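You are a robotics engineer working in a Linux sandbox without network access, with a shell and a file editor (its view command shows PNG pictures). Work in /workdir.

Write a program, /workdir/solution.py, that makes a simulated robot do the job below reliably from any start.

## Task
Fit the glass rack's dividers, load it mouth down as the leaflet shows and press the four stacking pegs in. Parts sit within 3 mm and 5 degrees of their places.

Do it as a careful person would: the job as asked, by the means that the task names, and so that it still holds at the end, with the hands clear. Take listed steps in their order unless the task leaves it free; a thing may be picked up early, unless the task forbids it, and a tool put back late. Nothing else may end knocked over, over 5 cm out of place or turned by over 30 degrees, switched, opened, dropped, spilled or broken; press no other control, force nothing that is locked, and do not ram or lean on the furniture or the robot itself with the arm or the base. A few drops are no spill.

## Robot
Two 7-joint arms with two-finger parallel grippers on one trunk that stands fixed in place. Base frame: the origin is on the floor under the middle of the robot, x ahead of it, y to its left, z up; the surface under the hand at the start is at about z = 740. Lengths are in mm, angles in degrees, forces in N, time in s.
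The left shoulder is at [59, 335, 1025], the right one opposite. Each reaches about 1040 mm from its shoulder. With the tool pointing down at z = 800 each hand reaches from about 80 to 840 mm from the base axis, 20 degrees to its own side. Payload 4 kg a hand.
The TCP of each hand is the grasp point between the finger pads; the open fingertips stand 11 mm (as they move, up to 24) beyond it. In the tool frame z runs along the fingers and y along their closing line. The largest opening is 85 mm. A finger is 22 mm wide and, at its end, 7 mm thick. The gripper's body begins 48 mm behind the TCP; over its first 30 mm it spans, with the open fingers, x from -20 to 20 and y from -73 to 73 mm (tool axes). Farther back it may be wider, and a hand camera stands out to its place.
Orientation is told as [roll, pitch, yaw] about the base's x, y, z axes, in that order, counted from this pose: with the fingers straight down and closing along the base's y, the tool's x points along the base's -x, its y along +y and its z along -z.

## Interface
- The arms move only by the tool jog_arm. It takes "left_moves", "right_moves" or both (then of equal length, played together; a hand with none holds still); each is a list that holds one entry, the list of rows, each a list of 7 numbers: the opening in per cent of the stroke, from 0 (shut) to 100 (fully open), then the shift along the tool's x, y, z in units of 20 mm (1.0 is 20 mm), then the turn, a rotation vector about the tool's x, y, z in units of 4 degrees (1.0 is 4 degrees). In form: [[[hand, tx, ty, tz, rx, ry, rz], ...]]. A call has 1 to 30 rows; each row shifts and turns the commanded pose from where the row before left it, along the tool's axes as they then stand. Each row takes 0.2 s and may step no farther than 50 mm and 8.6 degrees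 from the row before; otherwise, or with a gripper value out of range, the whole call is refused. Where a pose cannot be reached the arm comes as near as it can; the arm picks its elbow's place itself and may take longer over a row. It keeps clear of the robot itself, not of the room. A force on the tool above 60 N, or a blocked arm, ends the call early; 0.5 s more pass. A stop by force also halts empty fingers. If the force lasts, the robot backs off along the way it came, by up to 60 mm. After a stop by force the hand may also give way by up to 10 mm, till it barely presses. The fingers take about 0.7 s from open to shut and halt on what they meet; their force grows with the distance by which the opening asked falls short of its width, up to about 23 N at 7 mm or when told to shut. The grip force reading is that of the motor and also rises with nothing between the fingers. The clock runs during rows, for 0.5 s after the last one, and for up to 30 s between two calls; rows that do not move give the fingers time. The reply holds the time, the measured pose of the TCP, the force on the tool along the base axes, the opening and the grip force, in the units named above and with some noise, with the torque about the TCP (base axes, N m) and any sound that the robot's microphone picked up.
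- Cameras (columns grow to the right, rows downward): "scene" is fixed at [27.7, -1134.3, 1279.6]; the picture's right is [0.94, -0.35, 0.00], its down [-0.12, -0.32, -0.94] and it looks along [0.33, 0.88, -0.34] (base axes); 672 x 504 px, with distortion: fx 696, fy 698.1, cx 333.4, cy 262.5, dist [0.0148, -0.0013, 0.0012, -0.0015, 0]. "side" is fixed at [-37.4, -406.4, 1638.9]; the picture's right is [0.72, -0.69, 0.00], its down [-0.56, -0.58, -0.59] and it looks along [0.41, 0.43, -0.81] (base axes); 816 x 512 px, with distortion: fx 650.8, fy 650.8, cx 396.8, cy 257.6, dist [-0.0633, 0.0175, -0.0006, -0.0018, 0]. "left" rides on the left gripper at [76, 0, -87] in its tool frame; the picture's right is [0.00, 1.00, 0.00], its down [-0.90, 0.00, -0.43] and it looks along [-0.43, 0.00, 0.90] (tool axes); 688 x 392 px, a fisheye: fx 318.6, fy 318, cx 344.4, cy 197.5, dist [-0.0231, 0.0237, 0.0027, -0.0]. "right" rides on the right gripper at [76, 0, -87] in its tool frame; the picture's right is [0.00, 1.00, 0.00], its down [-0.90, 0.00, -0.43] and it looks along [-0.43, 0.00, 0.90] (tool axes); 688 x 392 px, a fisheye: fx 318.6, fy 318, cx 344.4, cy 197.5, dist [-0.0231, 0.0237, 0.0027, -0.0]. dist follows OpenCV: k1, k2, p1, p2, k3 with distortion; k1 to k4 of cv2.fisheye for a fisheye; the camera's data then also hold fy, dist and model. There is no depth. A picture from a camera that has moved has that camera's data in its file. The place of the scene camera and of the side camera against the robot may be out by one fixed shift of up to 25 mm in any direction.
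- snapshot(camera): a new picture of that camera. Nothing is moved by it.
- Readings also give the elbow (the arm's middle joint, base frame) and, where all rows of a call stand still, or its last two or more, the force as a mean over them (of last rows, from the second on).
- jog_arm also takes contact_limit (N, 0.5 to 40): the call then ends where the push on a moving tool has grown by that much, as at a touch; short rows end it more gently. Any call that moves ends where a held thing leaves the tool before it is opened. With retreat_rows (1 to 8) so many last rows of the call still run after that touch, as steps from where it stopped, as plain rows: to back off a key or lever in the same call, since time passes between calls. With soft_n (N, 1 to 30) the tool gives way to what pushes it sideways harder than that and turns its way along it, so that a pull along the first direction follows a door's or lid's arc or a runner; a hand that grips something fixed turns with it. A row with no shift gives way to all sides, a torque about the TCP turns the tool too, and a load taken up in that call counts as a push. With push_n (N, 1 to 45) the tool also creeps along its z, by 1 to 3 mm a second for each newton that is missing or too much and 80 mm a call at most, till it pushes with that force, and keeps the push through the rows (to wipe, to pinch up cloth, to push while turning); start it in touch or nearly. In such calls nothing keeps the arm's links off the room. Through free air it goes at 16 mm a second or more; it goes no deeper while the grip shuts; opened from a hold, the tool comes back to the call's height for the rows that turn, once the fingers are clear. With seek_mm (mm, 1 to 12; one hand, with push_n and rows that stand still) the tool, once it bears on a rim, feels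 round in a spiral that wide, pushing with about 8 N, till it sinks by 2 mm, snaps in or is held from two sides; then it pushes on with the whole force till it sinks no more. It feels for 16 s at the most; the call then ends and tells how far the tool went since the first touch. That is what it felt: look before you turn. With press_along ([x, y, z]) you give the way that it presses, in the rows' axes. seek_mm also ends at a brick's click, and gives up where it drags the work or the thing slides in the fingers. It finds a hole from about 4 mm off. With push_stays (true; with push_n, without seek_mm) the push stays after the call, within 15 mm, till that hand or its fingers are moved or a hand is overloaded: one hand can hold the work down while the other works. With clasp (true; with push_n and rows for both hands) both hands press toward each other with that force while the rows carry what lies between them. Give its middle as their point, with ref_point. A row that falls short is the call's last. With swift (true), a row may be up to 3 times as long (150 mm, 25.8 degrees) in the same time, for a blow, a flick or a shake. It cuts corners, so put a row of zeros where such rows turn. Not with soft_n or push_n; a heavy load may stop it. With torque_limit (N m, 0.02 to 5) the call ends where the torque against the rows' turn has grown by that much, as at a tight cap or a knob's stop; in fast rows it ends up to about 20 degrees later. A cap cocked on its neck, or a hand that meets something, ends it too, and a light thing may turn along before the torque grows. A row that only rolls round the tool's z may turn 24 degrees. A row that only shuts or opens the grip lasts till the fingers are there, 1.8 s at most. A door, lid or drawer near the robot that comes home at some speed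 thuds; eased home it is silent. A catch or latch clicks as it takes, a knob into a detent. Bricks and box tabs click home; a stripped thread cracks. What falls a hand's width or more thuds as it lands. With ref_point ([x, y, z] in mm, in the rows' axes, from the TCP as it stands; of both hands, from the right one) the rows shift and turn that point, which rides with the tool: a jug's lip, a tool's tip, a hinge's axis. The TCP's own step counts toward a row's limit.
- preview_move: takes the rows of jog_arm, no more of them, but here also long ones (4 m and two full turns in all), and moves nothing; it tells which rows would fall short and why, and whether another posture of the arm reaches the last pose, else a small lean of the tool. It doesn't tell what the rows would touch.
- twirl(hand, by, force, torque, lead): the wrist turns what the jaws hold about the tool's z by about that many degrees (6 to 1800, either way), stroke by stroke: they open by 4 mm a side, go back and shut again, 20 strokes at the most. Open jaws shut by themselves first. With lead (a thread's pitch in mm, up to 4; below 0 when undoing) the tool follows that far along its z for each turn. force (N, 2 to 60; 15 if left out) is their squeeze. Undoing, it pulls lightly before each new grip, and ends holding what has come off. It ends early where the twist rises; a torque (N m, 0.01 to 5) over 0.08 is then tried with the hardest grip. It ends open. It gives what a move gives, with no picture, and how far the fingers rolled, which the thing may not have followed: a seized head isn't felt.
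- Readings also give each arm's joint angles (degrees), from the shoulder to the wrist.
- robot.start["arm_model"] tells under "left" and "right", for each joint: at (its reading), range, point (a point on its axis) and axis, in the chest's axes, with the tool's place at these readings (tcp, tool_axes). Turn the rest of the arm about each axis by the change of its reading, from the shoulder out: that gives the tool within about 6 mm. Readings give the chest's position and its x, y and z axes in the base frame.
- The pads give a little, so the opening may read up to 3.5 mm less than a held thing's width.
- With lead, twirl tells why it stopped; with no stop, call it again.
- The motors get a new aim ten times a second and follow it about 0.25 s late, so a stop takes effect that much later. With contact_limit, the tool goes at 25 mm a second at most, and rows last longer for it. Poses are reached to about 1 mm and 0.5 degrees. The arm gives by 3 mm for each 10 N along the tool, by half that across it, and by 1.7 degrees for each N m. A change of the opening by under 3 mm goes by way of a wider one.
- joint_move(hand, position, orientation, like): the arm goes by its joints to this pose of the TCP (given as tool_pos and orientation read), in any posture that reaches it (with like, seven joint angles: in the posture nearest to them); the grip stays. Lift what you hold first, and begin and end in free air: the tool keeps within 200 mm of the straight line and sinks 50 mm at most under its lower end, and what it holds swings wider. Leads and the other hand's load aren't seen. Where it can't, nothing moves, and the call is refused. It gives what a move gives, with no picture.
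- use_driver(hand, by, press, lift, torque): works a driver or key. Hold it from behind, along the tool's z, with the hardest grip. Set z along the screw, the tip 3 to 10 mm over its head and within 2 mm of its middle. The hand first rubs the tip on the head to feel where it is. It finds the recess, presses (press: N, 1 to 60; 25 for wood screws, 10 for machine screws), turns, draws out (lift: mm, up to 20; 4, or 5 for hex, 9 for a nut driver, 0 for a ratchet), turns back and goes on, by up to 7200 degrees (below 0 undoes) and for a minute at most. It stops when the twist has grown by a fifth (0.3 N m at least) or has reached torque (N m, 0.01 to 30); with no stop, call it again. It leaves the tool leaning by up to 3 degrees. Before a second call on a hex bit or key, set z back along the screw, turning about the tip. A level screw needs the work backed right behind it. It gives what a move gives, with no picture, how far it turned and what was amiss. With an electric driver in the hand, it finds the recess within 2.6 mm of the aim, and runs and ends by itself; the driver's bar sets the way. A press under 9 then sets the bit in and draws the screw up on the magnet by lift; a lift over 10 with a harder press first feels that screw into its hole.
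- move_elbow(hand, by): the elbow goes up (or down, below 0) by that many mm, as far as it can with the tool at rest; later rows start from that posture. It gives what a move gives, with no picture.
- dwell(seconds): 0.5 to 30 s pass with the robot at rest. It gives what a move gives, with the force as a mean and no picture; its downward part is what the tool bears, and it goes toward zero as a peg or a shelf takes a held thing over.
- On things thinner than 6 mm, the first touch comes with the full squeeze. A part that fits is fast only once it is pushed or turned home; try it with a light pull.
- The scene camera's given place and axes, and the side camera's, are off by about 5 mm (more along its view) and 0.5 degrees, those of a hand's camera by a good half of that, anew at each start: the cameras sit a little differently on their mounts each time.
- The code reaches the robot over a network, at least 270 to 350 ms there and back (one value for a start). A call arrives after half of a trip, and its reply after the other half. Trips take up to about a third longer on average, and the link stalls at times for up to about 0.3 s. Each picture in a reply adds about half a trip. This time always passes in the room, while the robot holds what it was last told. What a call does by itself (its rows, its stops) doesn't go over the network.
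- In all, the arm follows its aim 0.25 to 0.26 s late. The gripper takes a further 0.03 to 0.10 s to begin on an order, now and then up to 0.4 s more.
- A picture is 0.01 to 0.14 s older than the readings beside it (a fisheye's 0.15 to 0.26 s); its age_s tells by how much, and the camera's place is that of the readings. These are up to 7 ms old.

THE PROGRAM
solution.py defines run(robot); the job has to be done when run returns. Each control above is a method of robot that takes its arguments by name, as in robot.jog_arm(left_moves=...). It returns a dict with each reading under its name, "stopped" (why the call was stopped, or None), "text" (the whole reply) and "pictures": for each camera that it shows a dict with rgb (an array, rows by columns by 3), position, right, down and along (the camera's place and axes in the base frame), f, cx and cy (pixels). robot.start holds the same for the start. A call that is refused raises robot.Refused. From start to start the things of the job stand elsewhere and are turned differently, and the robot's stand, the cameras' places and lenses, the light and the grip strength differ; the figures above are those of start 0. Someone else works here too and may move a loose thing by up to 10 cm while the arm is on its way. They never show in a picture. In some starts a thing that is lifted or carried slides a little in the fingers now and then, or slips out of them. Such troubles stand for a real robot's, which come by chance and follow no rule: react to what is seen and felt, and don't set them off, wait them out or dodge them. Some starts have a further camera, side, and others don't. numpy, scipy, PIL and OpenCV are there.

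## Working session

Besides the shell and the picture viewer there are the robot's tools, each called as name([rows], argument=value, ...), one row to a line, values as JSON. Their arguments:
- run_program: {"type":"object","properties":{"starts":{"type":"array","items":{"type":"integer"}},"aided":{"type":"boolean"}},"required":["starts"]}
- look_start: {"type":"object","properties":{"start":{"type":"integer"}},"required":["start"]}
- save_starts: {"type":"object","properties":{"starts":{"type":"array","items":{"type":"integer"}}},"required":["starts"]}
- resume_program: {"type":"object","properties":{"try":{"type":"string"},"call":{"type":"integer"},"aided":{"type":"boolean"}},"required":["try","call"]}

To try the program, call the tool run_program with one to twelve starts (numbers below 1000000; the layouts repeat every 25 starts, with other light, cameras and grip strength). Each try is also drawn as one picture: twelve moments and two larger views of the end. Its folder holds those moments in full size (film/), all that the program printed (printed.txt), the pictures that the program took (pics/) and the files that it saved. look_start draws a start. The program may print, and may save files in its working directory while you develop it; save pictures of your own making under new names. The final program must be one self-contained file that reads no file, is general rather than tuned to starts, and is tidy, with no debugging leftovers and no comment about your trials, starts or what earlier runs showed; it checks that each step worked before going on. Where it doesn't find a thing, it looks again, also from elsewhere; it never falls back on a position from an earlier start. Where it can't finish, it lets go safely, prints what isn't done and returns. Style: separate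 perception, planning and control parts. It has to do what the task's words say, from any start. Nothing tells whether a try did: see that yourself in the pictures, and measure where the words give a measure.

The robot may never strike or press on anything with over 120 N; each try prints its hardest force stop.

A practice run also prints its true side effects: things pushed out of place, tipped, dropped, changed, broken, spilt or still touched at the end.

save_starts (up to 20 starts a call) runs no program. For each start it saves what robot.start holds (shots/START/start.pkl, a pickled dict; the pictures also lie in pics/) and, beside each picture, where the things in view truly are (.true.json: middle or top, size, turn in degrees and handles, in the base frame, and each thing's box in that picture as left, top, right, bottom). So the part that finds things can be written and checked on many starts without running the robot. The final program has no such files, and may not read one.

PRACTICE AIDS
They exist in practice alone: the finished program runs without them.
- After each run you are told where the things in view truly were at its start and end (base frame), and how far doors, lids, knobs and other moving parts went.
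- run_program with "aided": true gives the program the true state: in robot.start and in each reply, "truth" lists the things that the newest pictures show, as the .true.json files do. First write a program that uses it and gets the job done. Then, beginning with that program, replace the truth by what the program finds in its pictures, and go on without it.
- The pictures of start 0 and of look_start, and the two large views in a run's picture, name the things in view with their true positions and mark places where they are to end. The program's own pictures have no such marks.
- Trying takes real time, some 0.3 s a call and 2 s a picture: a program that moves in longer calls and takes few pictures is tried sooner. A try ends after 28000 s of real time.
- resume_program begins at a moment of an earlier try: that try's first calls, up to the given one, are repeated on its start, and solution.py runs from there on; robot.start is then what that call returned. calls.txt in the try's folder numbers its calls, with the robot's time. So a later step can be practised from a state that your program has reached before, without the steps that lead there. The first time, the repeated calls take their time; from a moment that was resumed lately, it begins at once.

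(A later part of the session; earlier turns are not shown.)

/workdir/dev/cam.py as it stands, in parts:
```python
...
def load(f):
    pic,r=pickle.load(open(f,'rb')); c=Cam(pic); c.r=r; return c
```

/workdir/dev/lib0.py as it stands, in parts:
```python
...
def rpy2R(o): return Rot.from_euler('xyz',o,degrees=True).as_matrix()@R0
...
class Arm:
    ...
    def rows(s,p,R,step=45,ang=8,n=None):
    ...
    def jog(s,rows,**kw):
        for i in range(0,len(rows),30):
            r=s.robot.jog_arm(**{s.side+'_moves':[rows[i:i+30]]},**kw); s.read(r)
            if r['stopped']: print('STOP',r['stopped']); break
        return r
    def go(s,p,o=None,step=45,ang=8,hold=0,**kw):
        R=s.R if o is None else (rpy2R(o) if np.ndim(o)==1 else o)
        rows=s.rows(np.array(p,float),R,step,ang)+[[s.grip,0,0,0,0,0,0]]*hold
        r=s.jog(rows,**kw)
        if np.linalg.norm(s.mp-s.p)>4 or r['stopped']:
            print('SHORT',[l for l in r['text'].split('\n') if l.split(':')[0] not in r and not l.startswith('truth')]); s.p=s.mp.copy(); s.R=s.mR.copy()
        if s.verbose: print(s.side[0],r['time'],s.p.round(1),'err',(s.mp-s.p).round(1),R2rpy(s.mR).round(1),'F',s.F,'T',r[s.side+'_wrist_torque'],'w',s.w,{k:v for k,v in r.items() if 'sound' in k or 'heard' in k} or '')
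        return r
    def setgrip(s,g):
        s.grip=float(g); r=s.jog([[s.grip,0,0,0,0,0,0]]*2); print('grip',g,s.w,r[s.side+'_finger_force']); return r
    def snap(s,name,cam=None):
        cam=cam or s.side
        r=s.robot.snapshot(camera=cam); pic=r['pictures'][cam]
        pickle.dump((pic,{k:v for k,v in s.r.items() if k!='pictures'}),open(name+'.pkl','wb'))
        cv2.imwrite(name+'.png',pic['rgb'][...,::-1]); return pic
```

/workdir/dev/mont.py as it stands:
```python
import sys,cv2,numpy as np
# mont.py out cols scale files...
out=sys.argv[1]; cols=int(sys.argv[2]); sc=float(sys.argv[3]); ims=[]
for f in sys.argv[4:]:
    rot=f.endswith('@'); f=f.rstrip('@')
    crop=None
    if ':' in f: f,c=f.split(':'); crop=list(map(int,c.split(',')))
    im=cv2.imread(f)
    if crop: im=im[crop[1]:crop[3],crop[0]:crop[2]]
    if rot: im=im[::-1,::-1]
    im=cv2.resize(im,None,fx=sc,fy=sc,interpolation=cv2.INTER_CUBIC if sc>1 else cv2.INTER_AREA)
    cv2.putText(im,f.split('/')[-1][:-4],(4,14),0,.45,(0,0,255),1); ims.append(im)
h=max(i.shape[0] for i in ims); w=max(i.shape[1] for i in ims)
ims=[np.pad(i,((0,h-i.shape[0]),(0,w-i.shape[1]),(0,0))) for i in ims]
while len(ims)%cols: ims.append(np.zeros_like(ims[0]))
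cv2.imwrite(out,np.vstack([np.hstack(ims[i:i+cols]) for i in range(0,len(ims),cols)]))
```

run_program(starts=[1], aided=true)

```text
start 1: the program ran to its end; ended at 381 s after 241 calls; force stops 0; side effects: none; picture: runs/005_start1/film.png
truly, at the start (base frame, mm): glass rack middle [560.0, 0.0, 770.0], turned -90.0 degrees; blue divider middle [681.0, 310.0, 771.0], turned -91.0 degrees; yellow divider middle [626.0, 311.0, 771.0], turned -91.0 degrees; blue divider middle [571.0, 312.0, 771.0], turned -91.0 degrees; yellow divider middle [516.0, 313.0, 771.0], turned -91.0 degrees; brass measure middle [647.0, -197.0, 782.0], turned 89.0 degrees; brass measure middle [545.0, -361.0, 782.0], turned 89.0 degrees; brass measure middle [446.0, -276.0, 782.0], turned 89.0 degrees; green beaker middle [646.0, -280.0, 785.0], turned 89.0 degrees; green beaker middle [547.0, -195.0, 785.0], turned 89.0 degrees; green beaker middle [445.0, -359.0, 785.0], turned 89.0 degrees; tasting glass middle [447.0, -193.0, 788.0], turned 89.0 degrees; tasting glass middle [546.0, -278.0, 788.0], turned 89.0 degrees; tasting glass middle [645.0, -363.0, 788.0], turned 89.0 degrees; stacking peg middle [796.0, 342.0, 767.0], turned 168.0 degrees; stacking peg middle [510.0, 476.0, 767.0], turned -174.0 degrees
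truly, at the end (base frame, mm): glass rack middle [559.0, -1.0, 770.0], turned -90.0 degrees; blue divider middle [525.0, -1.0, 773.0], turned -90.0 degrees; yellow divider middle [559.0, 32.0, 773.0], turned -180.0 degrees; blue divider middle [591.0, 0.0, 773.0], turned -90.0 degrees; yellow divider middle [559.0, -34.0, 773.0], turned -180.0 degrees; brass measure middle [495.0, 66.0, 784.0], turned 87.0 degrees; brass measure middle [492.0, -66.0, 784.0], turned 89.0 degrees; brass measure middle [494.0, -1.0, 784.0], turned 84.0 degrees; green beaker middle [559.0, -63.0, 787.0], turned 88.0 degrees; green beaker middle [561.0, 64.0, 787.0], turned 89.0 degrees; green beaker middle [488.0, -223.0, 785.0], turned 86.0 degrees; tasting glass middle [627.0, 64.0, 790.0], turned 89.0 degrees; tasting glass middle [627.0, -1.0, 790.0], turned 89.0 degrees; tasting glass middle [627.0, -66.0, 790.0], turned 89.0 degrees; stacking peg middle [796.0, 342.0, 767.0], turned 168.0 degrees; stacking peg middle [510.0, 476.0, 767.0], turned -174.0 degrees
.1  0.1] F [-0.5  0.   1.1] T [-0.02, -0.02, 0.01] w 44.2 
grip 62 53.4 0.1
r 245.5 [560.  66. 930.] err [-0.5 -0.7 -0.4] [ 0.1 -0.1  0.1] F [ 1.2 -0.7  0.1] T [0.01, 0.01, -0.02] w 53.4 
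grip 0 44.1 23.4
STOP stopped in row 10 (right hand): the held thing left the tool; the commanded pose is now the measured one
SHORT []
r 266.8 [560.   0. 818.] err [ 0.4 -2.6 -0.8] [ 0.   0.4 -0.3] F [ 0.5 -0.4  0.2] T [0.03, 0.04, -0.03] w 0.1 
grip 62 52.3 0.1
SHORT []
grip 0 44.6 23.7
STOP stopped in row 1 (right hand): the force on the tool changed by as much as was asked; the commanded pose now lies on the row's line, as far along as the tool got
SHORT []
r 292.7 [559.4 -64.6 824.6] err [0. 0. 0.] [-0.1 -0.1 -0.1] F [-0.6 -0.1  0.1] T [-0.03, 0.0, 0.0] w 44.6 
grip 62 52.5 0.2
r 304.7 [ 647. -197.  817.] err [ 0.4  0.4 -0.8] [0. 0. 0.] F [-0.2  0.3  0.1] T [0.02, 0.02, 0.01] w 68.4 
grip 0 46.1 23.7
r 308.0 [ 647. -197.  817.] err [ 0.4  0.4 -0.4] [ 0.  -0.1  0. ] F [ 0.4 -0.7  1. ] T [-0.01, 0.04, 0.01] w 46.1 
r 310.2 [ 647. -197.  930.] err [-0.6  0.1 -1.8] [0. 0. 0.] F [-0.1  0.  -1. ] T [-0.03, 0.02, -0.03] w 46.1 
r 314.1 [494.  66. 930.] err [-0.5 -0.2 -0.8] [0. 0. 0.] F [ 0.2  0.5 -0.7] T [-0.01, -0.04, -0.01] w 46.1 
r 316.6 [494.  66. 830.] err [ 0.1 -0.3 -1.9] [0. 0. 0.] F [ 0.3  0.5 -1.8] T [0.0, -0.03, 0.02] w 46.1 
STOP stopped in row 1 (right hand): the force on the tool changed by as much as was asked; the commanded pose now lies on the row's line, as far along as the tool got
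SHORT []
r 318.2 [494.5  66.1 819.6] err [0. 0. 0.] [ 0.  -0.1  0. ] F [ 0.6 -1.1  0. ] T [0.0, 0.04, -0.01] w 46.1 
r 319.9 [494.5  66.1 819.6] err [0.  0.1 0. ] [ 0.  -0.1  0. ] F [ 0.2 -0.6 -0.4] T [0.0, 0.02, 0.02] w 46.1 
grip 62 53.2 0.2
r 323.1 [494.  66. 930.] err [-0.4 -1.1  1.8] [ 0.  -0.1  0. ] F [-0.3 -0.3  0.2] T [0.03, -0.02, -0.01] w 53.2 
grip 0 46.0 23.7
STOP stopped in row 1 (right hand): the force on the tool changed by as much as was asked; the commanded pose now lies on the row's line, as far along as the tool got
SHORT []
r 344.7 [492.9  -0.9 822.2] err [0. 0. 0.] [ 0.   0.1 -0.1] F [-0.2 -0.2  0.2] T [-0.02, 0.01, 0.0] w 45.6 
grip 62 53.1 0.1
grip 0 45.9 23.4
STOP stopped in row 1 (right hand): the force on the tool changed by as much as was asked; the commanded pose now lies on the row's line, as far along as the tool got
SHORT []
r 370.7 [494.7 -65.9 818.3] err [0. 0. 0.] [0.2 0.  0.1] F [ 0.1  0.4 -0.3] T [-0.04, -0.03, 0.03] w 45.9 
grip 62 52.8 0.0
```

```bash
cd /workdir; head -90 runs/005_start1/printed.txt | cut -c1-200
```

```text
r 1.9 [ 450. -400. 1050.] err [ 1.6 -0.1  0. ] [0.1 0.  0.1] F [ 0.2  0.6 -0.8] T [-0.01, -0.03, 0.0] w 85.3 
l 10.1 [571. 312. 802.] err [-0.1  0.  -0.2] [ 0.   0.1 89. ] F [ 0.8 -0.4  0.2] T [0.04, -0.04, -0.01] w 25.2 
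grip 0 2.6 19.0
l 13.2 [571. 312. 802.] err [ 0.  -0.1 -0.2] [ 0.   0.1 89. ] F [ 0.3 -0.7  0. ] T [-0.02, 0.02, -0.02] w 2.6 
l 15.3 [571. 312. 825.] err [ 0.4 -0.4 -0.2] [ 0.   0.1 89. ] F [-1.1 -0.2 -0.7] T [0.02, -0.01, -0.01] w 2.6 
l 17.1 [571. 312. 900.] err [-0.7 -0.1 -0.3] [ 0.   0.1 89. ] F [0.  0.7 0.1] T [0.01, -0.04, -0.01] w 2.6 
l 20.9 [593.   0. 900.] err [-0.9 -0.2  1.1] [-0.2  0.1 90. ] F [ 0.1 -0.1  1.2] T [0.0, 0.01, -0.02] w 2.6 
l 23.1 [593.   0. 866.] err [-0.3 -0.3  0.9] [-0.1  0.  90. ] F [-0.3  0.1  0.1] T [-0.01, -0.01, 0.03] w 2.6 
l 25.1 [593.   0. 850.] err [-0.8 -0.1  1. ] [-0.1  0.  90. ] F [-0.3 -0.1  0. ] T [-0.04, -0.02, 0.03] w 2.6 
l 26.6 [593.   0. 835.] err [-0.5 -0.4  1. ] [-0.1  0.  90. ] F [0.1 0.  0.1] T [0.02, -0.01, -0.02] w 2.6 
l 28.1 [593.   0. 820.] err [-0.5 -0.4  0.8] [ 0.  0. 90.] F [ 0.2 -0.6 -0.1] T [0.0, 0.03, -0.01] w 2.6 
l 29.4 [593.   0. 806.] err [-0.1 -0.6  1. ] [-0.1  0.  90. ] F [0.6 1.3 0.5] T [0.02, -0.01, -0.03] w 2.6 
l 30.6 [593.   0. 800.] err [ 0.2 -0.6  3.7] [-0.1  0.  90. ] F [-1.   1.5  3.8] T [0.0, 0.05, -0.01] w 2.6 
l 32.2 [593.   0. 800.] err [ 0.4 -0.6  3.7] [-0.1  0.  90. ] F [-1.8  1.1  4.4] T [0.01, 0.08, 0.06] w 2.6 
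grip 30 25.8 0.1
l 35.8 [593.   0. 900.] err [-0.1 -0.4  0.8] [-0.1  0.  90. ] F [-0.4 -0.3  0. ] T [-0.02, -0.01, -0.01] w 25.8 
l 43.8 [681. 310. 802.] err [-0.1 -1.   0.4] [-0.1  0.  88.9] F [-0.3 -0.4  0.5] T [0.01, -0.01, 0.01] w 25.8 
grip 0 2.9 18.7
l 47.1 [681. 310. 802.] err [-0.2 -1.   0.9] [-0.1  0.  88.9] F [-0.1  0.  -0.3] T [-0.01, 0.02, 0.03] w 2.9 
l 49.3 [681. 310. 825.] err [-0.3 -0.7  0.4] [-0.2  0.  88.9] F [-0.3  1.   0.4] T [-0.02, -0.01, 0.0] w 2.9 
l 51.1 [681. 310. 900.] err [-0.3  0.7  1.2] [-0.2  0.  88.9] F [-0.1 -0.7  0.4] T [0.05, -0.02, 0.0] w 2.9 
l 55.1 [527.   0. 900.] err [ 0.4 -0.8  0.5] [-0.1  0.  89.8] F [ 0.   0.2 -0.5] T [0.03, -0.01, -0.02] w 2.9 
l 57.2 [527.   0. 866.] err [0.2 0.  1.1] [-0.1  0.  89.9] F [-0.1  0.2 -0.2] T [-0.01, 0.0, -0.02] w 2.9 
l 59.2 [527.   0. 850.] err [ 0.2 -0.   0.3] [-0.1  0.  89.9] F [0.3 0.3 0.9] T [-0.05, 0.01, -0.01] w 2.9 
l 60.8 [527.   0. 835.] err [ 0.5  0.4 -0.1] [-0.1  0.  89.9] F [-0.1  0.2 -0.8] T [-0.02, -0.02, 0.03] w 2.9 
l 62.2 [527.   0. 820.] err [ 0.4 -0.2  0.4] [-0.1  0.  89.9] F [-0.7  0.6 -0.8] T [-0.02, 0.0, 0.01] w 2.9 
l 63.7 [527.   0. 806.] err [ 0.3 -0.4  0. ] [-0.1  0.  89.9] F [ 0.1 -0.2 -0.8] T [0.01, 0.03, 0.0] w 2.9 
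SHORT []
l 64.8 [527.5  -0.5 804.7] err [0. 0. 0.] [-0.2  0.  89.9] F [-1.8  1.9  8.4] T [0.04, 0.07, 0.04] w 2.9 
l 66.5 [527.5  -0.5 804.7] err [ 0.  -0.1  0. ] [-0.2  0.  89.9] F [-2.2  1.2  6.5] T [0.04, 0.07, 0.0] w 2.9 
grip 30 25.8 0.1
l 70.0 [527.   0. 900.] err [ 0.2 -0.  -3.6] [-0.2  0.1 89.9] F [ 0.1 -0.2  0.3] T [-0.03, 0.01, -0.01] w 25.8 
SHORT []
l 77.7 [516. 313. 802.] err [ 0.8  0.  -0.2] [ 0.2  0.  88.8] F [-0.9  0.3  0.5] T [-0.02, -0.02, 0.03] w 25.8 
grip 0 3.0 19.7
l 81.1 [516. 313. 802.] err [0.4 0.1 0.2] [ 0.3  0.  88.9] F [-1.7 -0.3 -0.3] T [0.03, 0.08, 0.04] w 3.0 
l 83.2 [516. 313. 825.] err [2.3 0.1 0. ] [ 0.1  0.  88.9] F [ 0.3 -0.2 -1.3] T [-0.01, 0.02, 0.04] w 3.0 
l 85.0 [516. 313. 900.] err [ 1.  -0.4  0.2] [ 0.1  0.  88.8] F [-0.6 -0.3 -0.7] T [-0.01, 0.04, -0.03] w 3.0 
l 89.3 [560. -33. 900.] err [ 2.7 -0.2 -0.4] [-0.1  0.   0.4] F [-0.6 -0.1 -0.7] T [0.02, 0.0, 0.0] w 3.0 
l 91.5 [560. -33. 866.] err [ 3.4 -0.4 -0.8] [-0.1  0.   0.4] F [ 1.4 -0.1 -0.8] T [-0.01, 0.0, -0.01] w 3.0 
l 93.5 [560. -33. 850.] err [ 2.3 -0.6 -1.6] [0.  0.2 0.4] F [-1.7  0.9 -0.4] T [0.04, 0.07, -0.04] w 3.0 
l 95.1 [560. -33. 835.] err [ 3.1 -0.4 -0.4] [-0.1  0.   0.4] F [-1.5  0.5 -0.7] T [0.01, 0.02, 0.03] w 3.0 
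l 96.5 [560. -33. 820.] err [ 3.2  0.  -1.6] [-0.1  0.   0.4] F [-0.6 -0.9 -0.1] T [0.01, 0.0, -0.01] w 3.0 
l 98.0 [560. -33. 806.] err [ 3.3 -0.1 -1.5] [-0.1  0.   0.4] F [0.5 0.5 0.4] T [0.02, 0.01, -0.01] w 3.0 
SHORT []
l 99.1 [563.3 -33.3 804.2] err [0. 0. 0.] [-0.1  0.   0.4] F [-1.4  0.4  7.2] T [0.06, 0.23, -0.05] w 3.0 
l 100.8 [563.3 -33.3 804.2] err [0.  0.1 0. ] [-0.2  0.   0.4] F [-1.1  1.3  7.2] T [0.04, 0.16, -0.01] w 3.0 
grip 30 25.9 0.0
SHORT []
l 104.4 [560.1 -32.8 895.8] err [0. 0. 0.] [-0.2 -0.1  0.4] F [ 0.8  0.3 -0.7] T [-0.01, -0.01, -0.02] w 25.9 
l 113.0 [626. 311. 802.] err [ 0.  -0.2  0.3] [ 0.1 -0.2 88.7] F [ 0.  -0.1 -0.7] T [0.0, -0.01, 0.0] w 25.9 
grip 0 2.4 19.1
l 116.3 [626. 311. 802.] err [ 0.2 -0.2  0.6] [ 0.1 -0.2 88.8] F [-0.5  0.  -0.2] T [-0.02, -0.01, 0.05] w 3.3 
l 118.3 [626. 311. 825.] err [0.9 0.2 0.5] [ 0.1 -0.2 88.7] F [ 0.1  0.1 -0.3] T [0.01, 0.01, -0.01] w 3.3 
l 120.2 [626. 311. 900.] err [ 1.1  1.  -0.1] [ 0.1 -0.2 88.7] F [-0.4 -0.1 -0.1] T [-0.01, 0.01, 0.0] w 3.3 
l 124.2 [560.  33. 900.] err [ 0.7  1.  -1.2] [0.2 0.  0.1] F [-0.7 -0.2  0.8] T [-0.03, -0.04, -0.03] w 3.3 
l 126.3 [560.  33. 866.] err [-0.3  2.1 -0.2] [ 0.2  0.  -0.4] F [-0.3 -0.4 -0.7] T [0.0, 0.01, 0.01] w 3.3 
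l 128.3 [560.  33. 850.] err [0.8 1.5 2.2] [ 0.1  0.3 -0.5] F [ 2.  -1.   3.6] T [-0.02, 0.26, -0.05] w 3.3 
l 129.8 [560.  33. 835.] err [ 0.2  1.2 -0.2] [ 0.2  0.  -0.2] F [ 1.5 -0.7  0.2] T [-0.01, -0.08, 0.0] w 3.5 
l 131.2 [560.  33. 820.] err [-1.1  0.8  1.1] [ 0.3 -0.3 -0.3] F [-2.   1.6  0. ] T [-0.01, -0.21, 0.07] w 3.5 
l 132.7 [560.  33. 806.] err [-0.4  1.1  0.1] [ 0.2  0.1 -0.3] F [ 1.5 -0.9  0.3] T [-0.06, 0.03, 0.11] w 3.5 
l 133.8 [560.  33. 800.] err [-0.3  1.   3.6] [ 0.2 -0.1 -0.4] F [-2.   0.8  5.3] T [0.03, -0.09, 0.03] w 3.2 
l 135.5 [560.  33. 800.] err [-0.3  1.   3.5] [ 0.2 -0.1 -0.4] F [-1.4  0.3  5.1] T [0.03, 0.12, 0.03] w 3.2 
grip 30 26.0 0.1
l 139.0 [560.  33. 900.] err [ 0.   0.8 -0.1] [ 0.2 -0.1 -0.4] F [ 0.5 -0.7  0.4] T [0.0, 0.0, 0.01] w 26.0 
l 141.9 [ 480.  300. 1000.] err [ 1.1 -0.2  0.9] [ 0.   0.1 -0.4] F [ 0.8  0.4 -0.7] T [0.04, 0.03, 0.0] w 85.0 
r 149.2 [ 447. -193.  829.] err [-0.2  0.5 -0.1] [0.  0.  0.1] F [-0.3 -0.2 -1.3] T [0.01, 0.04, 0.02] w 68.4 
grip 0 44.4 23.8
r 152.5 [ 447. -193.  829.] err [0.1 0.1 0. ] [ 0.1 -0.1  0.1] F [ 0.5 -0.4 -0.8] T [0.01, -0.04, 0.0] w 44.4 
r 154.8 [ 447. -193.  930.] err [ 0.4 -0.3 -0.2] [ 0.  -0.1  0.1] F [ 0.1 -0.4 -0.9] T [-0.03, 0.0, -0.02] w 44.4 
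r 158.7 [626.  66. 930.] err [-0.3  0.3  0.1] [ 0.  -0.1  0.1] F [-0.1  0.  -2. ] T [-0.04, -0.03, -0.01] w 44.4 
r 160.8 [626.  66. 842.] err [ 1.1 -0.3  0.4] [ 0.  -0.1  0.1] F [-0.3 -0.3 -1. ] T [-0.02, -0.02, 0.01] w 44.4 
STOP stopped in row 1 (right hand): the force on the tool changed by as much as was asked; the commanded pose now lies on the row's line, as far along as the tool got
SHORT []
r 162.5 [627.3  65.9 831.2] err [0. 0. 0.] [ 0.  -0.1  0. ] F [ 0.8  0.4 -0.7] T [0.05, -0.02, 0.01] w 44.4 
r 164.2 [627.3  65.9 831.2] err [-0.7 -0.5  0. ] [ 0.1 -0.1  0.1] F [-0.3 -0.7  0.4] T [0.0, -0.01, 0.0] w 44.4 
grip 62 52.3 0.0
r 167.4 [626.  66. 930.] err [-0.9 -0.1  0.2] [ 0.1 -0.1  0.1] F [-0.7  0.1  0.3] T [0.0, -0.02, 0.03] w 52.3 
grip 0 44.3 24.0
STOP stopped in row 1 (right hand): the force on the tool changed by as much as was asked; the commanded pose now lies on the row's line, as far along as the tool got
SHORT []
r 189.0 [625.9  -0.1 831. ] err [0. 0. 0.] [ 0.  -0.1  0.1] F [-0.4  0.1  0.8] T [0.0, 0.01, 0.0] w 44.3 
grip 62 52.3 0.0
grip 0 44.3 23.8
STOP stopped in row 1 (right hand): the force on the tool changed by as much as was asked; the commanded pose now lies on the row's line, as far along as the tool got
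SHORT []
r 215.1 [625.6 -65.1 831. ] err [0. 0. 0.] [0.  0.1 0. ] F [-0.2 -0.3  0.2] T [-0.01, -0.01, 0.02] w 44.3 
grip 62 52.5 0.0
r 226.9 [ 547. -195.  823.] err [-0.8 -1.1 -0.3] [-0.   0.1  0.1] F [-0.3  0.4 -0.6] T [-0.02, -0.02, -0.02] w 68.5 
grip 0 44.2 23.4
```

```bash
cd /workdir; d=runs/005_start1; ls -la --time-style=full-iso $d | sed -n '4,8p' | cut -c30-; python3 dev/mont.py /tmp/m.png 3 0.9 $d/d0_b.png@ $d/d0_c.png@ $d/d0_e.png@ $d/d3_e.png@ $d/d3_f.png@ $d/g1_a.png@ $d/g1_b.png@ $d/g1_d.png@ $d/g4_c.png@ $d/g4_d.png@ $d/g7_d.png@ $d/end.png@; python3 - <<'E'
import pickle
for n in ('g4_c','g4_d'):
    p,r=pickle.load(open('/workdir/runs/005_start1/%s.pkl'%n,'rb')); print({k:v for k,v in r.items() if k not in('text','truth') and not k.startswith('left')})
E
```

```text
702 1970-01-01 00:00:00.000000000 +0000 calls.txt
587 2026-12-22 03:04:24.749483207 +0000 d0_a.pkl
676 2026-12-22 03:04:24.758548019 +0000 d0_a.png
584 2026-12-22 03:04:27.202704921 +0000 d0_b.pkl
387 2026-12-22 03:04:27.206548122 +0000 d0_b.png
{'stopped': None, 'time': 259.0, 'right_tool_pos': [443.0, -358.5, 930.9], 'right_orientation': [0.0, 0.1, -0.2], 'right_ft_force': [-0.8, 0.7, 0.5], 'right_mean force': [-0.47, 0.04, 0.52], 'right_wrist_torque': [0.03, -0.01, -0.02], 'right_grip_width': 44.1, 'right_finger_force': 24.3, 'right_joint angles': [-47.1, 31.5, -62.5, 106.5, 31.7, 61.9, 151.9], 'right_elbow': [201.9, -493.5, 1385.1], "right joints allow a turn about the tool's z of": [360.0, -60.0], 'chest position': [0.2, -0.1, 1024.9], 'chest axes': [[1.0, 0.0, 0.0], [0.0, 1.0, 0.0], [0.0, 0.0, 1.0]]}
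{'stopped': 'stopped in row 10 (right hand): the held thing left the tool; the commanded pose is now the measured one', 'time': 262.4, 'right_tool_pos': [516.2, -128.4, 930.9], 'right_orientation': [0.0, 0.4, -0.2], 'right_ft_force': [-0.9, 0.0, 0.3], 'right_wrist_torque': [-0.05, -0.02, 0.03], 'right_grip_width': 0.1, 'right_finger_force': 19.5, 'right_joint angles': [-5.8, 42.4, -53.3, 84.1, 34.5, 71.3, 128.3], 'right_elbow': [336.2, -370.9, 1341.3], "right joints allow a turn about the tool's z of": [360.0, -70.0], 'chest position': [0.1, 0.1, 1024.9], 'chest axes': [[1.0, 0.0001, 0.0001], [-0.0001, 1.0, -0.0001], [-0.0001, 0.0001, 1.0]], 'heard': 'thud', 'stopped in row 10 (right hand)': 'the held thing left the tool; the commanded pose is now the measured one'}
```

View /tmp/m.png

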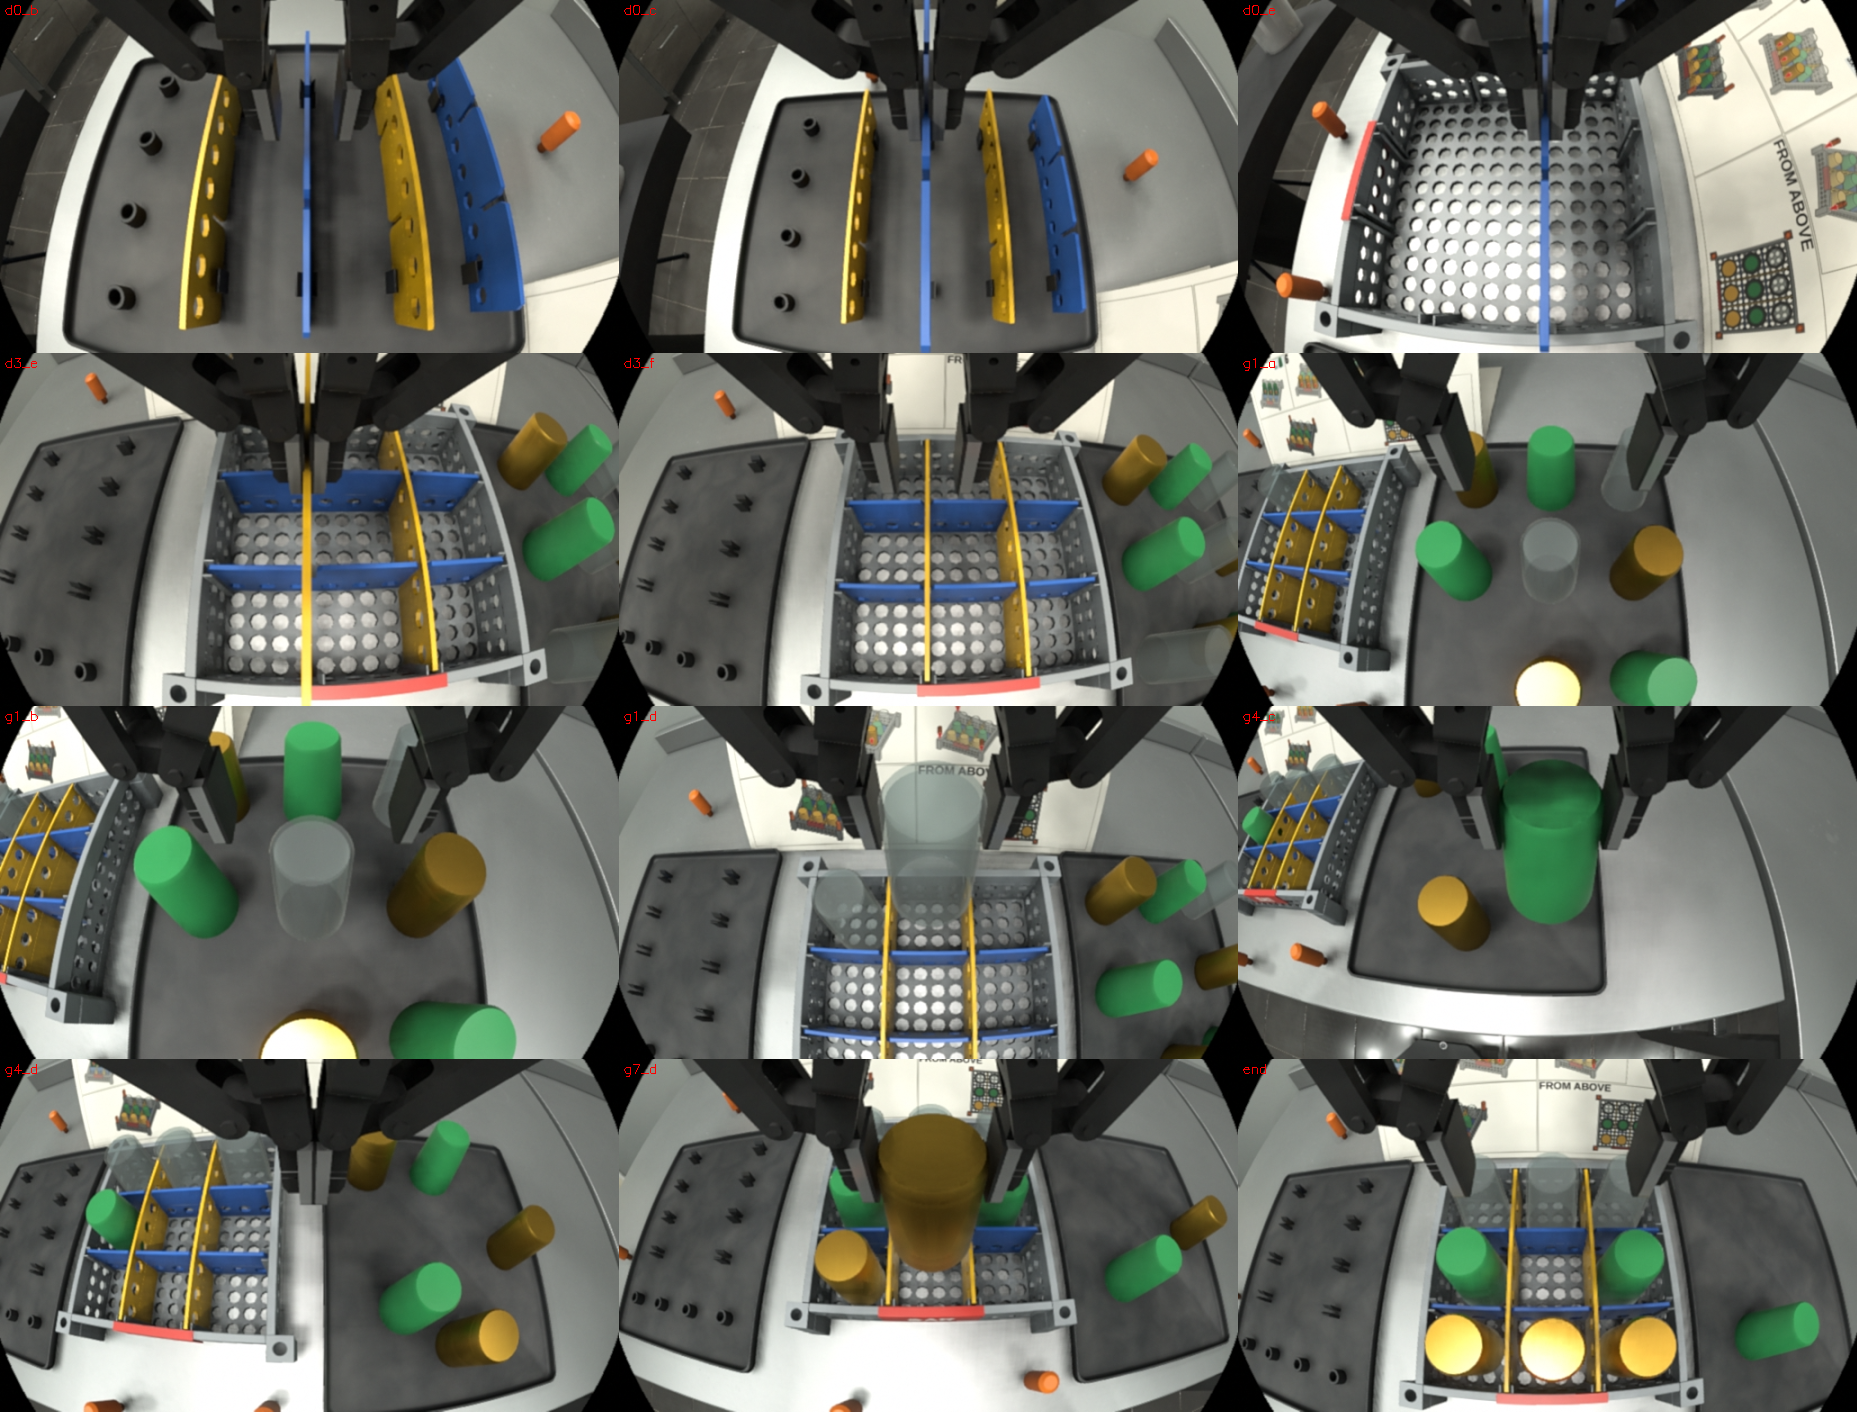

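```bash
cd /workdir
cat > dev/e4.py <<'E'
def fine(A,p,o=None,n=4,tol=.25):
    R=A.R if o is None else rpy2R(o); p=np.array(p,float); log=[]
    v=A.verbose; A.verbose=False
    for i in range(n):
        A.p=A.mp.copy(); A.R=A.mR.copy()
        A.jog(A.rows(p,R)+[[A.grip,0,0,0,0,0,0]]); log.append((A.mp-p).round(1).tolist())
        if np.abs(A.mp-p).max()<tol: break
    A.verbose=v; print('fine',log)
def run(robot):
    L=Arm(robot,'left'); R=Arm(robot,'right')
    r=R.go([450,-400,1050],[0,0,0],hold=1)
    L.grip=50
    L.go([510,476,900],[0,0,0]); fine(L,[510,476,830],[0,0,0]); L.snap('p_a')
    L.go([510,476,792],contact_limit=3)
    L.setgrip(0); L.go(L.p,hold=3); L.snap('p_b')
    L.go([510,476,900]); L.snap('p_c')
    L.go([452,108,900])
    for dx,dy in [(0,2.5),(0,1.5),(0,-1.5),(1.5,0),(-1.5,0),(0,.8),(0,0)]:
        fine(L,[452+dx,108+dy,858],[0,0,0]); 
        if dy==0 and dx==0: L.snap('p_d')
        L.go(L.p-[0,0,20],n if 0 else None,step=2,contact_limit=4)
        L.go(L.p,hold=3)
    for f in (8,15,25):
        L.go(L.p-[0,0,14],step=1,contact_limit=f); L.go(L.p,hold=3)
    L.snap('p_e')
    L.go(L.p+[0,0,12],step=1,contact_limit=12); L.go(L.p,hold=3)
    L.go(L.p-[0,0,14],step=1,contact_limit=25); L.go(L.p,hold=3)
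    L.setgrip(50); L.go([452,108,900]); L.snap('p_f')
    L.setgrip(0); fine(L,[452,108,875]); L.go(L.p-[0,0,25],step=1,contact_limit=35); L.go(L.p,hold=3)
    L.go([452,108,900]); L.setgrip(50); L.snap('p_g')
E
sed -i 's/,n if 0 else None//' dev/e4.py
cat dev/lib0.py dev/e4.py > solution.py
```

```text
(no output)
```

run_program(starts=[1])

```text
start 1: the program ran to its end; ended at 124 s after 75 calls; force stops 0; side effects: none; picture: runs/006_start1/film.png
truly, at the start (base frame, mm): glass rack middle [560.0, 0.0, 770.0], turned -90.0 degrees; blue divider middle [681.0, 310.0, 771.0], turned -91.0 degrees; yellow divider middle [626.0, 311.0, 771.0], turned -91.0 degrees; blue divider middle [571.0, 312.0, 771.0], turned -91.0 degrees; yellow divider middle [516.0, 313.0, 771.0], turned -91.0 degrees; brass measure middle [647.0, -197.0, 782.0], turned 89.0 degrees; brass measure middle [545.0, -361.0, 782.0], turned 89.0 degrees; brass measure middle [446.0, -276.0, 782.0], turned 89.0 degrees; green beaker middle [646.0, -280.0, 785.0], turned 89.0 degrees; green beaker middle [547.0, -195.0, 785.0], turned 89.0 degrees; green beaker middle [445.0, -359.0, 785.0], turned 89.0 degrees; tasting glass middle [447.0, -193.0, 788.0], turned 89.0 degrees; tasting glass middle [546.0, -278.0, 788.0], turned 89.0 degrees; tasting glass middle [645.0, -363.0, 788.0], turned 89.0 degrees; stacking peg middle [796.0, 342.0, 767.0], turned 168.0 degrees; stacking peg middle [510.0, 476.0, 767.0], turned -174.0 degrees
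truly, at the end (base frame, mm): glass rack middle [559.0, 1.0, 770.0], turned -90.0 degrees; blue divider middle [681.0, 310.0, 771.0], turned -91.0 degrees; yellow divider middle [626.0, 311.0, 771.0], turned -91.0 degrees; blue divider middle [571.0, 312.0, 771.0], turned -91.0 degrees; yellow divider middle [516.0, 313.0, 771.0], turned -91.0 degrees; brass measure middle [647.0, -197.0, 782.0], turned 89.0 degrees; brass measure middle [545.0, -361.0, 782.0], turned 89.0 degrees; brass measure middle [446.0, -276.0, 782.0], turned 89.0 degrees; green beaker middle [646.0, -280.0, 785.0], turned 89.0 degrees; green beaker middle [547.0, -195.0, 785.0], turned 89.0 degrees; green beaker middle [445.0, -359.0, 785.0], turned 89.0 degrees; tasting glass middle [447.0, -193.0, 788.0], turned 89.0 degrees; tasting glass middle [546.0, -278.0, 788.0], turned 89.0 degrees; tasting glass middle [645.0, -363.0, 788.0], turned 89.0 degrees; stacking peg middle [796.0, 342.0, 767.0], turned 168.0 degrees; stacking peg middle [450.0, 108.0, 814.0], turned -170.0 degrees
, 0.5, 0.7], [0.0, -0.5, -0.3], [-0.2, -0.7, -0.2]]
STOP stopped in row 4 (left hand): the force on the tool changed by as much as was asked; the commanded pose now lies on the row's line, as far along as the tool got
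SHORT []
l 74.1 [452.4 107.2 854.6] err [0. 0. 0.] [ 0.2 -0.4  0.2] F [ 0.6 -0.5  0.4] T [-0.02, 0.02, 0.0] w 18.5 
l 75.8 [452.4 107.2 854.6] err [0. 0. 0.] [ 0.2 -0.3  0.2] F [-0.2 -0.6  0.3] T [-0.03, 0.06, 0.0] w 18.5 
STOP stopped in row 13 (left hand): the force on the tool changed by as much as was asked; the commanded pose now lies on the row's line, as far along as the tool got
SHORT []
l 79.3 [452.  108.4 846.2] err [0. 0. 0.] [ 0.2 -0.3  0.2] F [-0.2  0.8  1.2] T [0.01, 0.01, -0.05] w 18.5 
l 81.0 [452.  108.4 846.2] err [0. 0. 0.] [ 0.2 -0.3  0.2] F [-0.5  1.  -0.5] T [-0.02, 0.0, 0.0] w 18.5 
STOP stopped in row 14 (left hand): the force on the tool changed by as much as was asked; the commanded pose now lies on the row's line, as far along as the tool got
SHORT []
l 84.6 [452.2 108.5 842. ] err [0. 0. 0.] [0.  0.  0.2] F [ 0.2 -0.2  0.4] T [0.02, 0.04, -0.01] w 18.5 {'heard': 'snap'}
l 86.3 [452.2 108.5 842. ] err [0. 0. 0.] [0.  0.  0.2] F [-1.1  1.1 -0.5] T [0.02, 0.03, 0.01] w 18.5 
SHORT []
l 89.9 [453.5 108.2 837. ] err [0. 0. 0.] [ 0.2 -0.3  0.4] F [-2.2  4.2 19.9] T [0.16, 0.08, 0.0] w 18.5 
l 91.5 [453.5 108.2 837. ] err [0. 0. 0.] [ 0.2 -0.3  0.4] F [-2.4  3.5 19. ] T [0.15, 0.03, -0.01] w 18.5 
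SHORT []
l 95.3 [451.9 108.1 839.2] err [0. 0. 0.] [-0.1  0.   0.2] F [ 1.1 -0.5 -3.3] T [0.03, -0.01, -0.01] w 18.5 
l 97.0 [451.9 108.1 839.2] err [0.1 0.1 0. ] [0.  0.  0.2] F [ 1.  -0.4 -3.6] T [0.0, -0.04, -0.03] w 18.5 
SHORT []
l 100.6 [452.2 107.8 836.9] err [0. 0. 0.] [ 0.2 -0.1  0.2] F [-5.2  4.4 22.1] T [0.19, 0.18, 0.01] w 18.5 
l 102.3 [452.2 107.8 836.9] err [0. 0. 0.] [ 0.2 -0.2  0.2] F [-5.2  3.7 22.9] T [0.19, 0.17, -0.01] w 18.5 
grip 50 43.1 0.0
SHORT []
l 105.8 [452.1 109.1 888. ] err [0. 0. 0.] [ 0.2 -0.3  0.3] F [ 0.1 -0.6 -0.3] T [-0.01, 0.02, -0.01] w 43.1 
grip 0 0.1 17.5
fine [[0.3, 0.3, 1.5], [0.0, -0.5, -1.3], [-0.2, -0.5, 0.4], [-0.2, -0.5, 0.3]]
SHORT []
l 119.0 [453.1 106.6 865.6] err [0. 0. 0.] [ 0.2 -0.5  0.2] F [-5.   2.9 30.9] T [0.08, 0.31, 0.01] w 0.1 
l 120.7 [453.1 106.6 865.6] err [ 0.  -0.1  0. ] [ 0.2 -0.5  0.2] F [-5.1  3.2 30.5] T [0.13, 0.32, 0.0] w 0.1 
SHORT []
l 121.8 [450.  110.5 884.2] err [0. 0. 0.] [ 0.2 -0.4  0.3] F [0.  1.  1.2] T [-0.07, -0.03, 0.01] w 0.1 
grip 50 43.1 0.1
```

```bash
cd /workdir; d=runs/006_start1; grep -v -e '^SHORT' -e '^STOP' $d/printed.txt | head -24| cut -c1-170;  python3 dev/mont.py /tmp/m.png 3 2 $d/p_{a,c,d,e,f,g}.png:200,100,490,392@
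```

```text
r 1.9 [ 450. -400. 1050.] err [ 1.6 -0.1  0. ] [0.1 0.  0.1] F [ 0.2  0.6 -0.8] T [-0.01, -0.03, 0.0] w 85.3 
l 4.5 [510. 476. 900.] err [ 0.7  0.5 -0.1] [-0.2 -0.1 -0.1] F [ 1.1 -0.1  0.2] T [0.04, 0.06, -0.03] w 42.8 
fine [[-0.6, -1.0, -0.3], [0.6, 0.7, 0.0], [-0.3, 0.1, -0.1], [0.3, -0.5, -0.1]]
l 12.8 [510. 476. 792.] err [ 0.5 -1.3  0.8] [0.2 0.1 0.2] F [-0.3 -0.4  0.2] T [0.02, -0.05, -0.01] w 42.8 
grip 0 18.5 23.8
l 16.2 [510. 476. 792.] err [ 0.2 -1.5  1.2] [0.  0.3 0.2] F [-0.2  0.5  0. ] T [-0.01, -0.01, 0.01] w 18.5 
l 18.2 [510. 476. 900.] err [0.1 0.1 1.7] [0.  0.2 0.2] F [0.6 1.3 0.1] T [-0.03, 0.04, 0.0] w 18.5 
l 22.2 [452. 108. 900.] err [2.  0.3 1.1] [-0.1  0.1 -0.2] F [ 0.5  0.7 -0.4] T [0.0, 0.03, 0.0] w 18.5 
fine [[0.2, -0.8, -0.7], [-0.6, 0.1, 0.7], [0.1, -0.2, 0.5], [0.0, -0.1, -0.9]]
l 29.5 [452.  110.6 854.7] err [0. 0. 0.] [-0.1  0.1 -0.2] F [0.2 0.6 0.2] T [0.0, 0.02, -0.01] w 18.5 
l 31.2 [452.  110.6 854.7] err [0.1 0.  0. ] [-0.1  0.1 -0.2] F [ 0.1  0.4 -0.4] T [0.01, 0.02, -0.01] w 18.5 
fine [[0.2, 0.0, 0.0]]
l 34.6 [451.  109.7 849.1] err [0. 0. 0.] [-0.3 -0.1 -0.2] F [-0.6  0.1 -2.6] T [0.0, -0.02, -0.04] w 18.5 
l 36.2 [451.  109.7 849.1] err [ 0.5 -0.3  0.3] [-0.2  0.   0.3] F [ 0.7  0.5 -2.3] T [0.01, 0.03, -0.03] w 18.5 
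fine [[-0.7, 0.2, 0.9], [0.8, 0.1, -0.2], [-0.7, 0.3, 0.1], [0.4, -0.4, -0.2]]
l 43.0 [451.9 106.  854.7] err [0. 0. 0.] [-0.2  0.  -0.2] F [-0.9 -1.   0.2] T [0.02, 0.02, 0.02] w 18.5 
l 44.6 [451.9 106.  854.7] err [0.1 0.1 0. ] [-0.2  0.  -0.2] F [-0.2 -0.8  1.2] T [0.04, -0.02, 0.0] w 18.5 
fine [[0.5, 0.8, -0.1], [0.0, 0.0, -0.5], [0.3, -0.3, 1.2], [-0.4, 0.0, -0.4]]
l 51.2 [453.2 107.5 854.8] err [0. 0. 0.] [ 0.2 -0.3  0.2] F [ 0.2 -0.2  0.8] T [-0.02, -0.02, -0.01] w 18.5 
l 52.9 [453.2 107.5 854.8] err [0.  0.2 0. ] [ 0.2 -0.3  0.2] F [ 0.5 -0.5 -0.1] T [-0.02, -0.01, -0.01] w 18.5 
fine [[-0.2, 0.0, -0.1]]
l 56.0 [450.9 108.1 852.9] err [0. 0. 0.] [-0.2 -0.  -0.3] F [ 1.6  0.3 -0.1] T [0.0, -0.07, 0.02] w 18.5 
l 57.6 [450.9 108.1 852.9] err [-0.5 -0.3  0.1] [-0.2 -0.  -0.3] F [ 0.6 -0.1  0.7] T [0.0, -0.04, -0.01] w 18.5 
fine [[0.7, -0.3, 0.2], [-0.4, 0.4, 0.1], [0.1, -0.1, -0.7], [0.3, 0.0, 0.7]]
```

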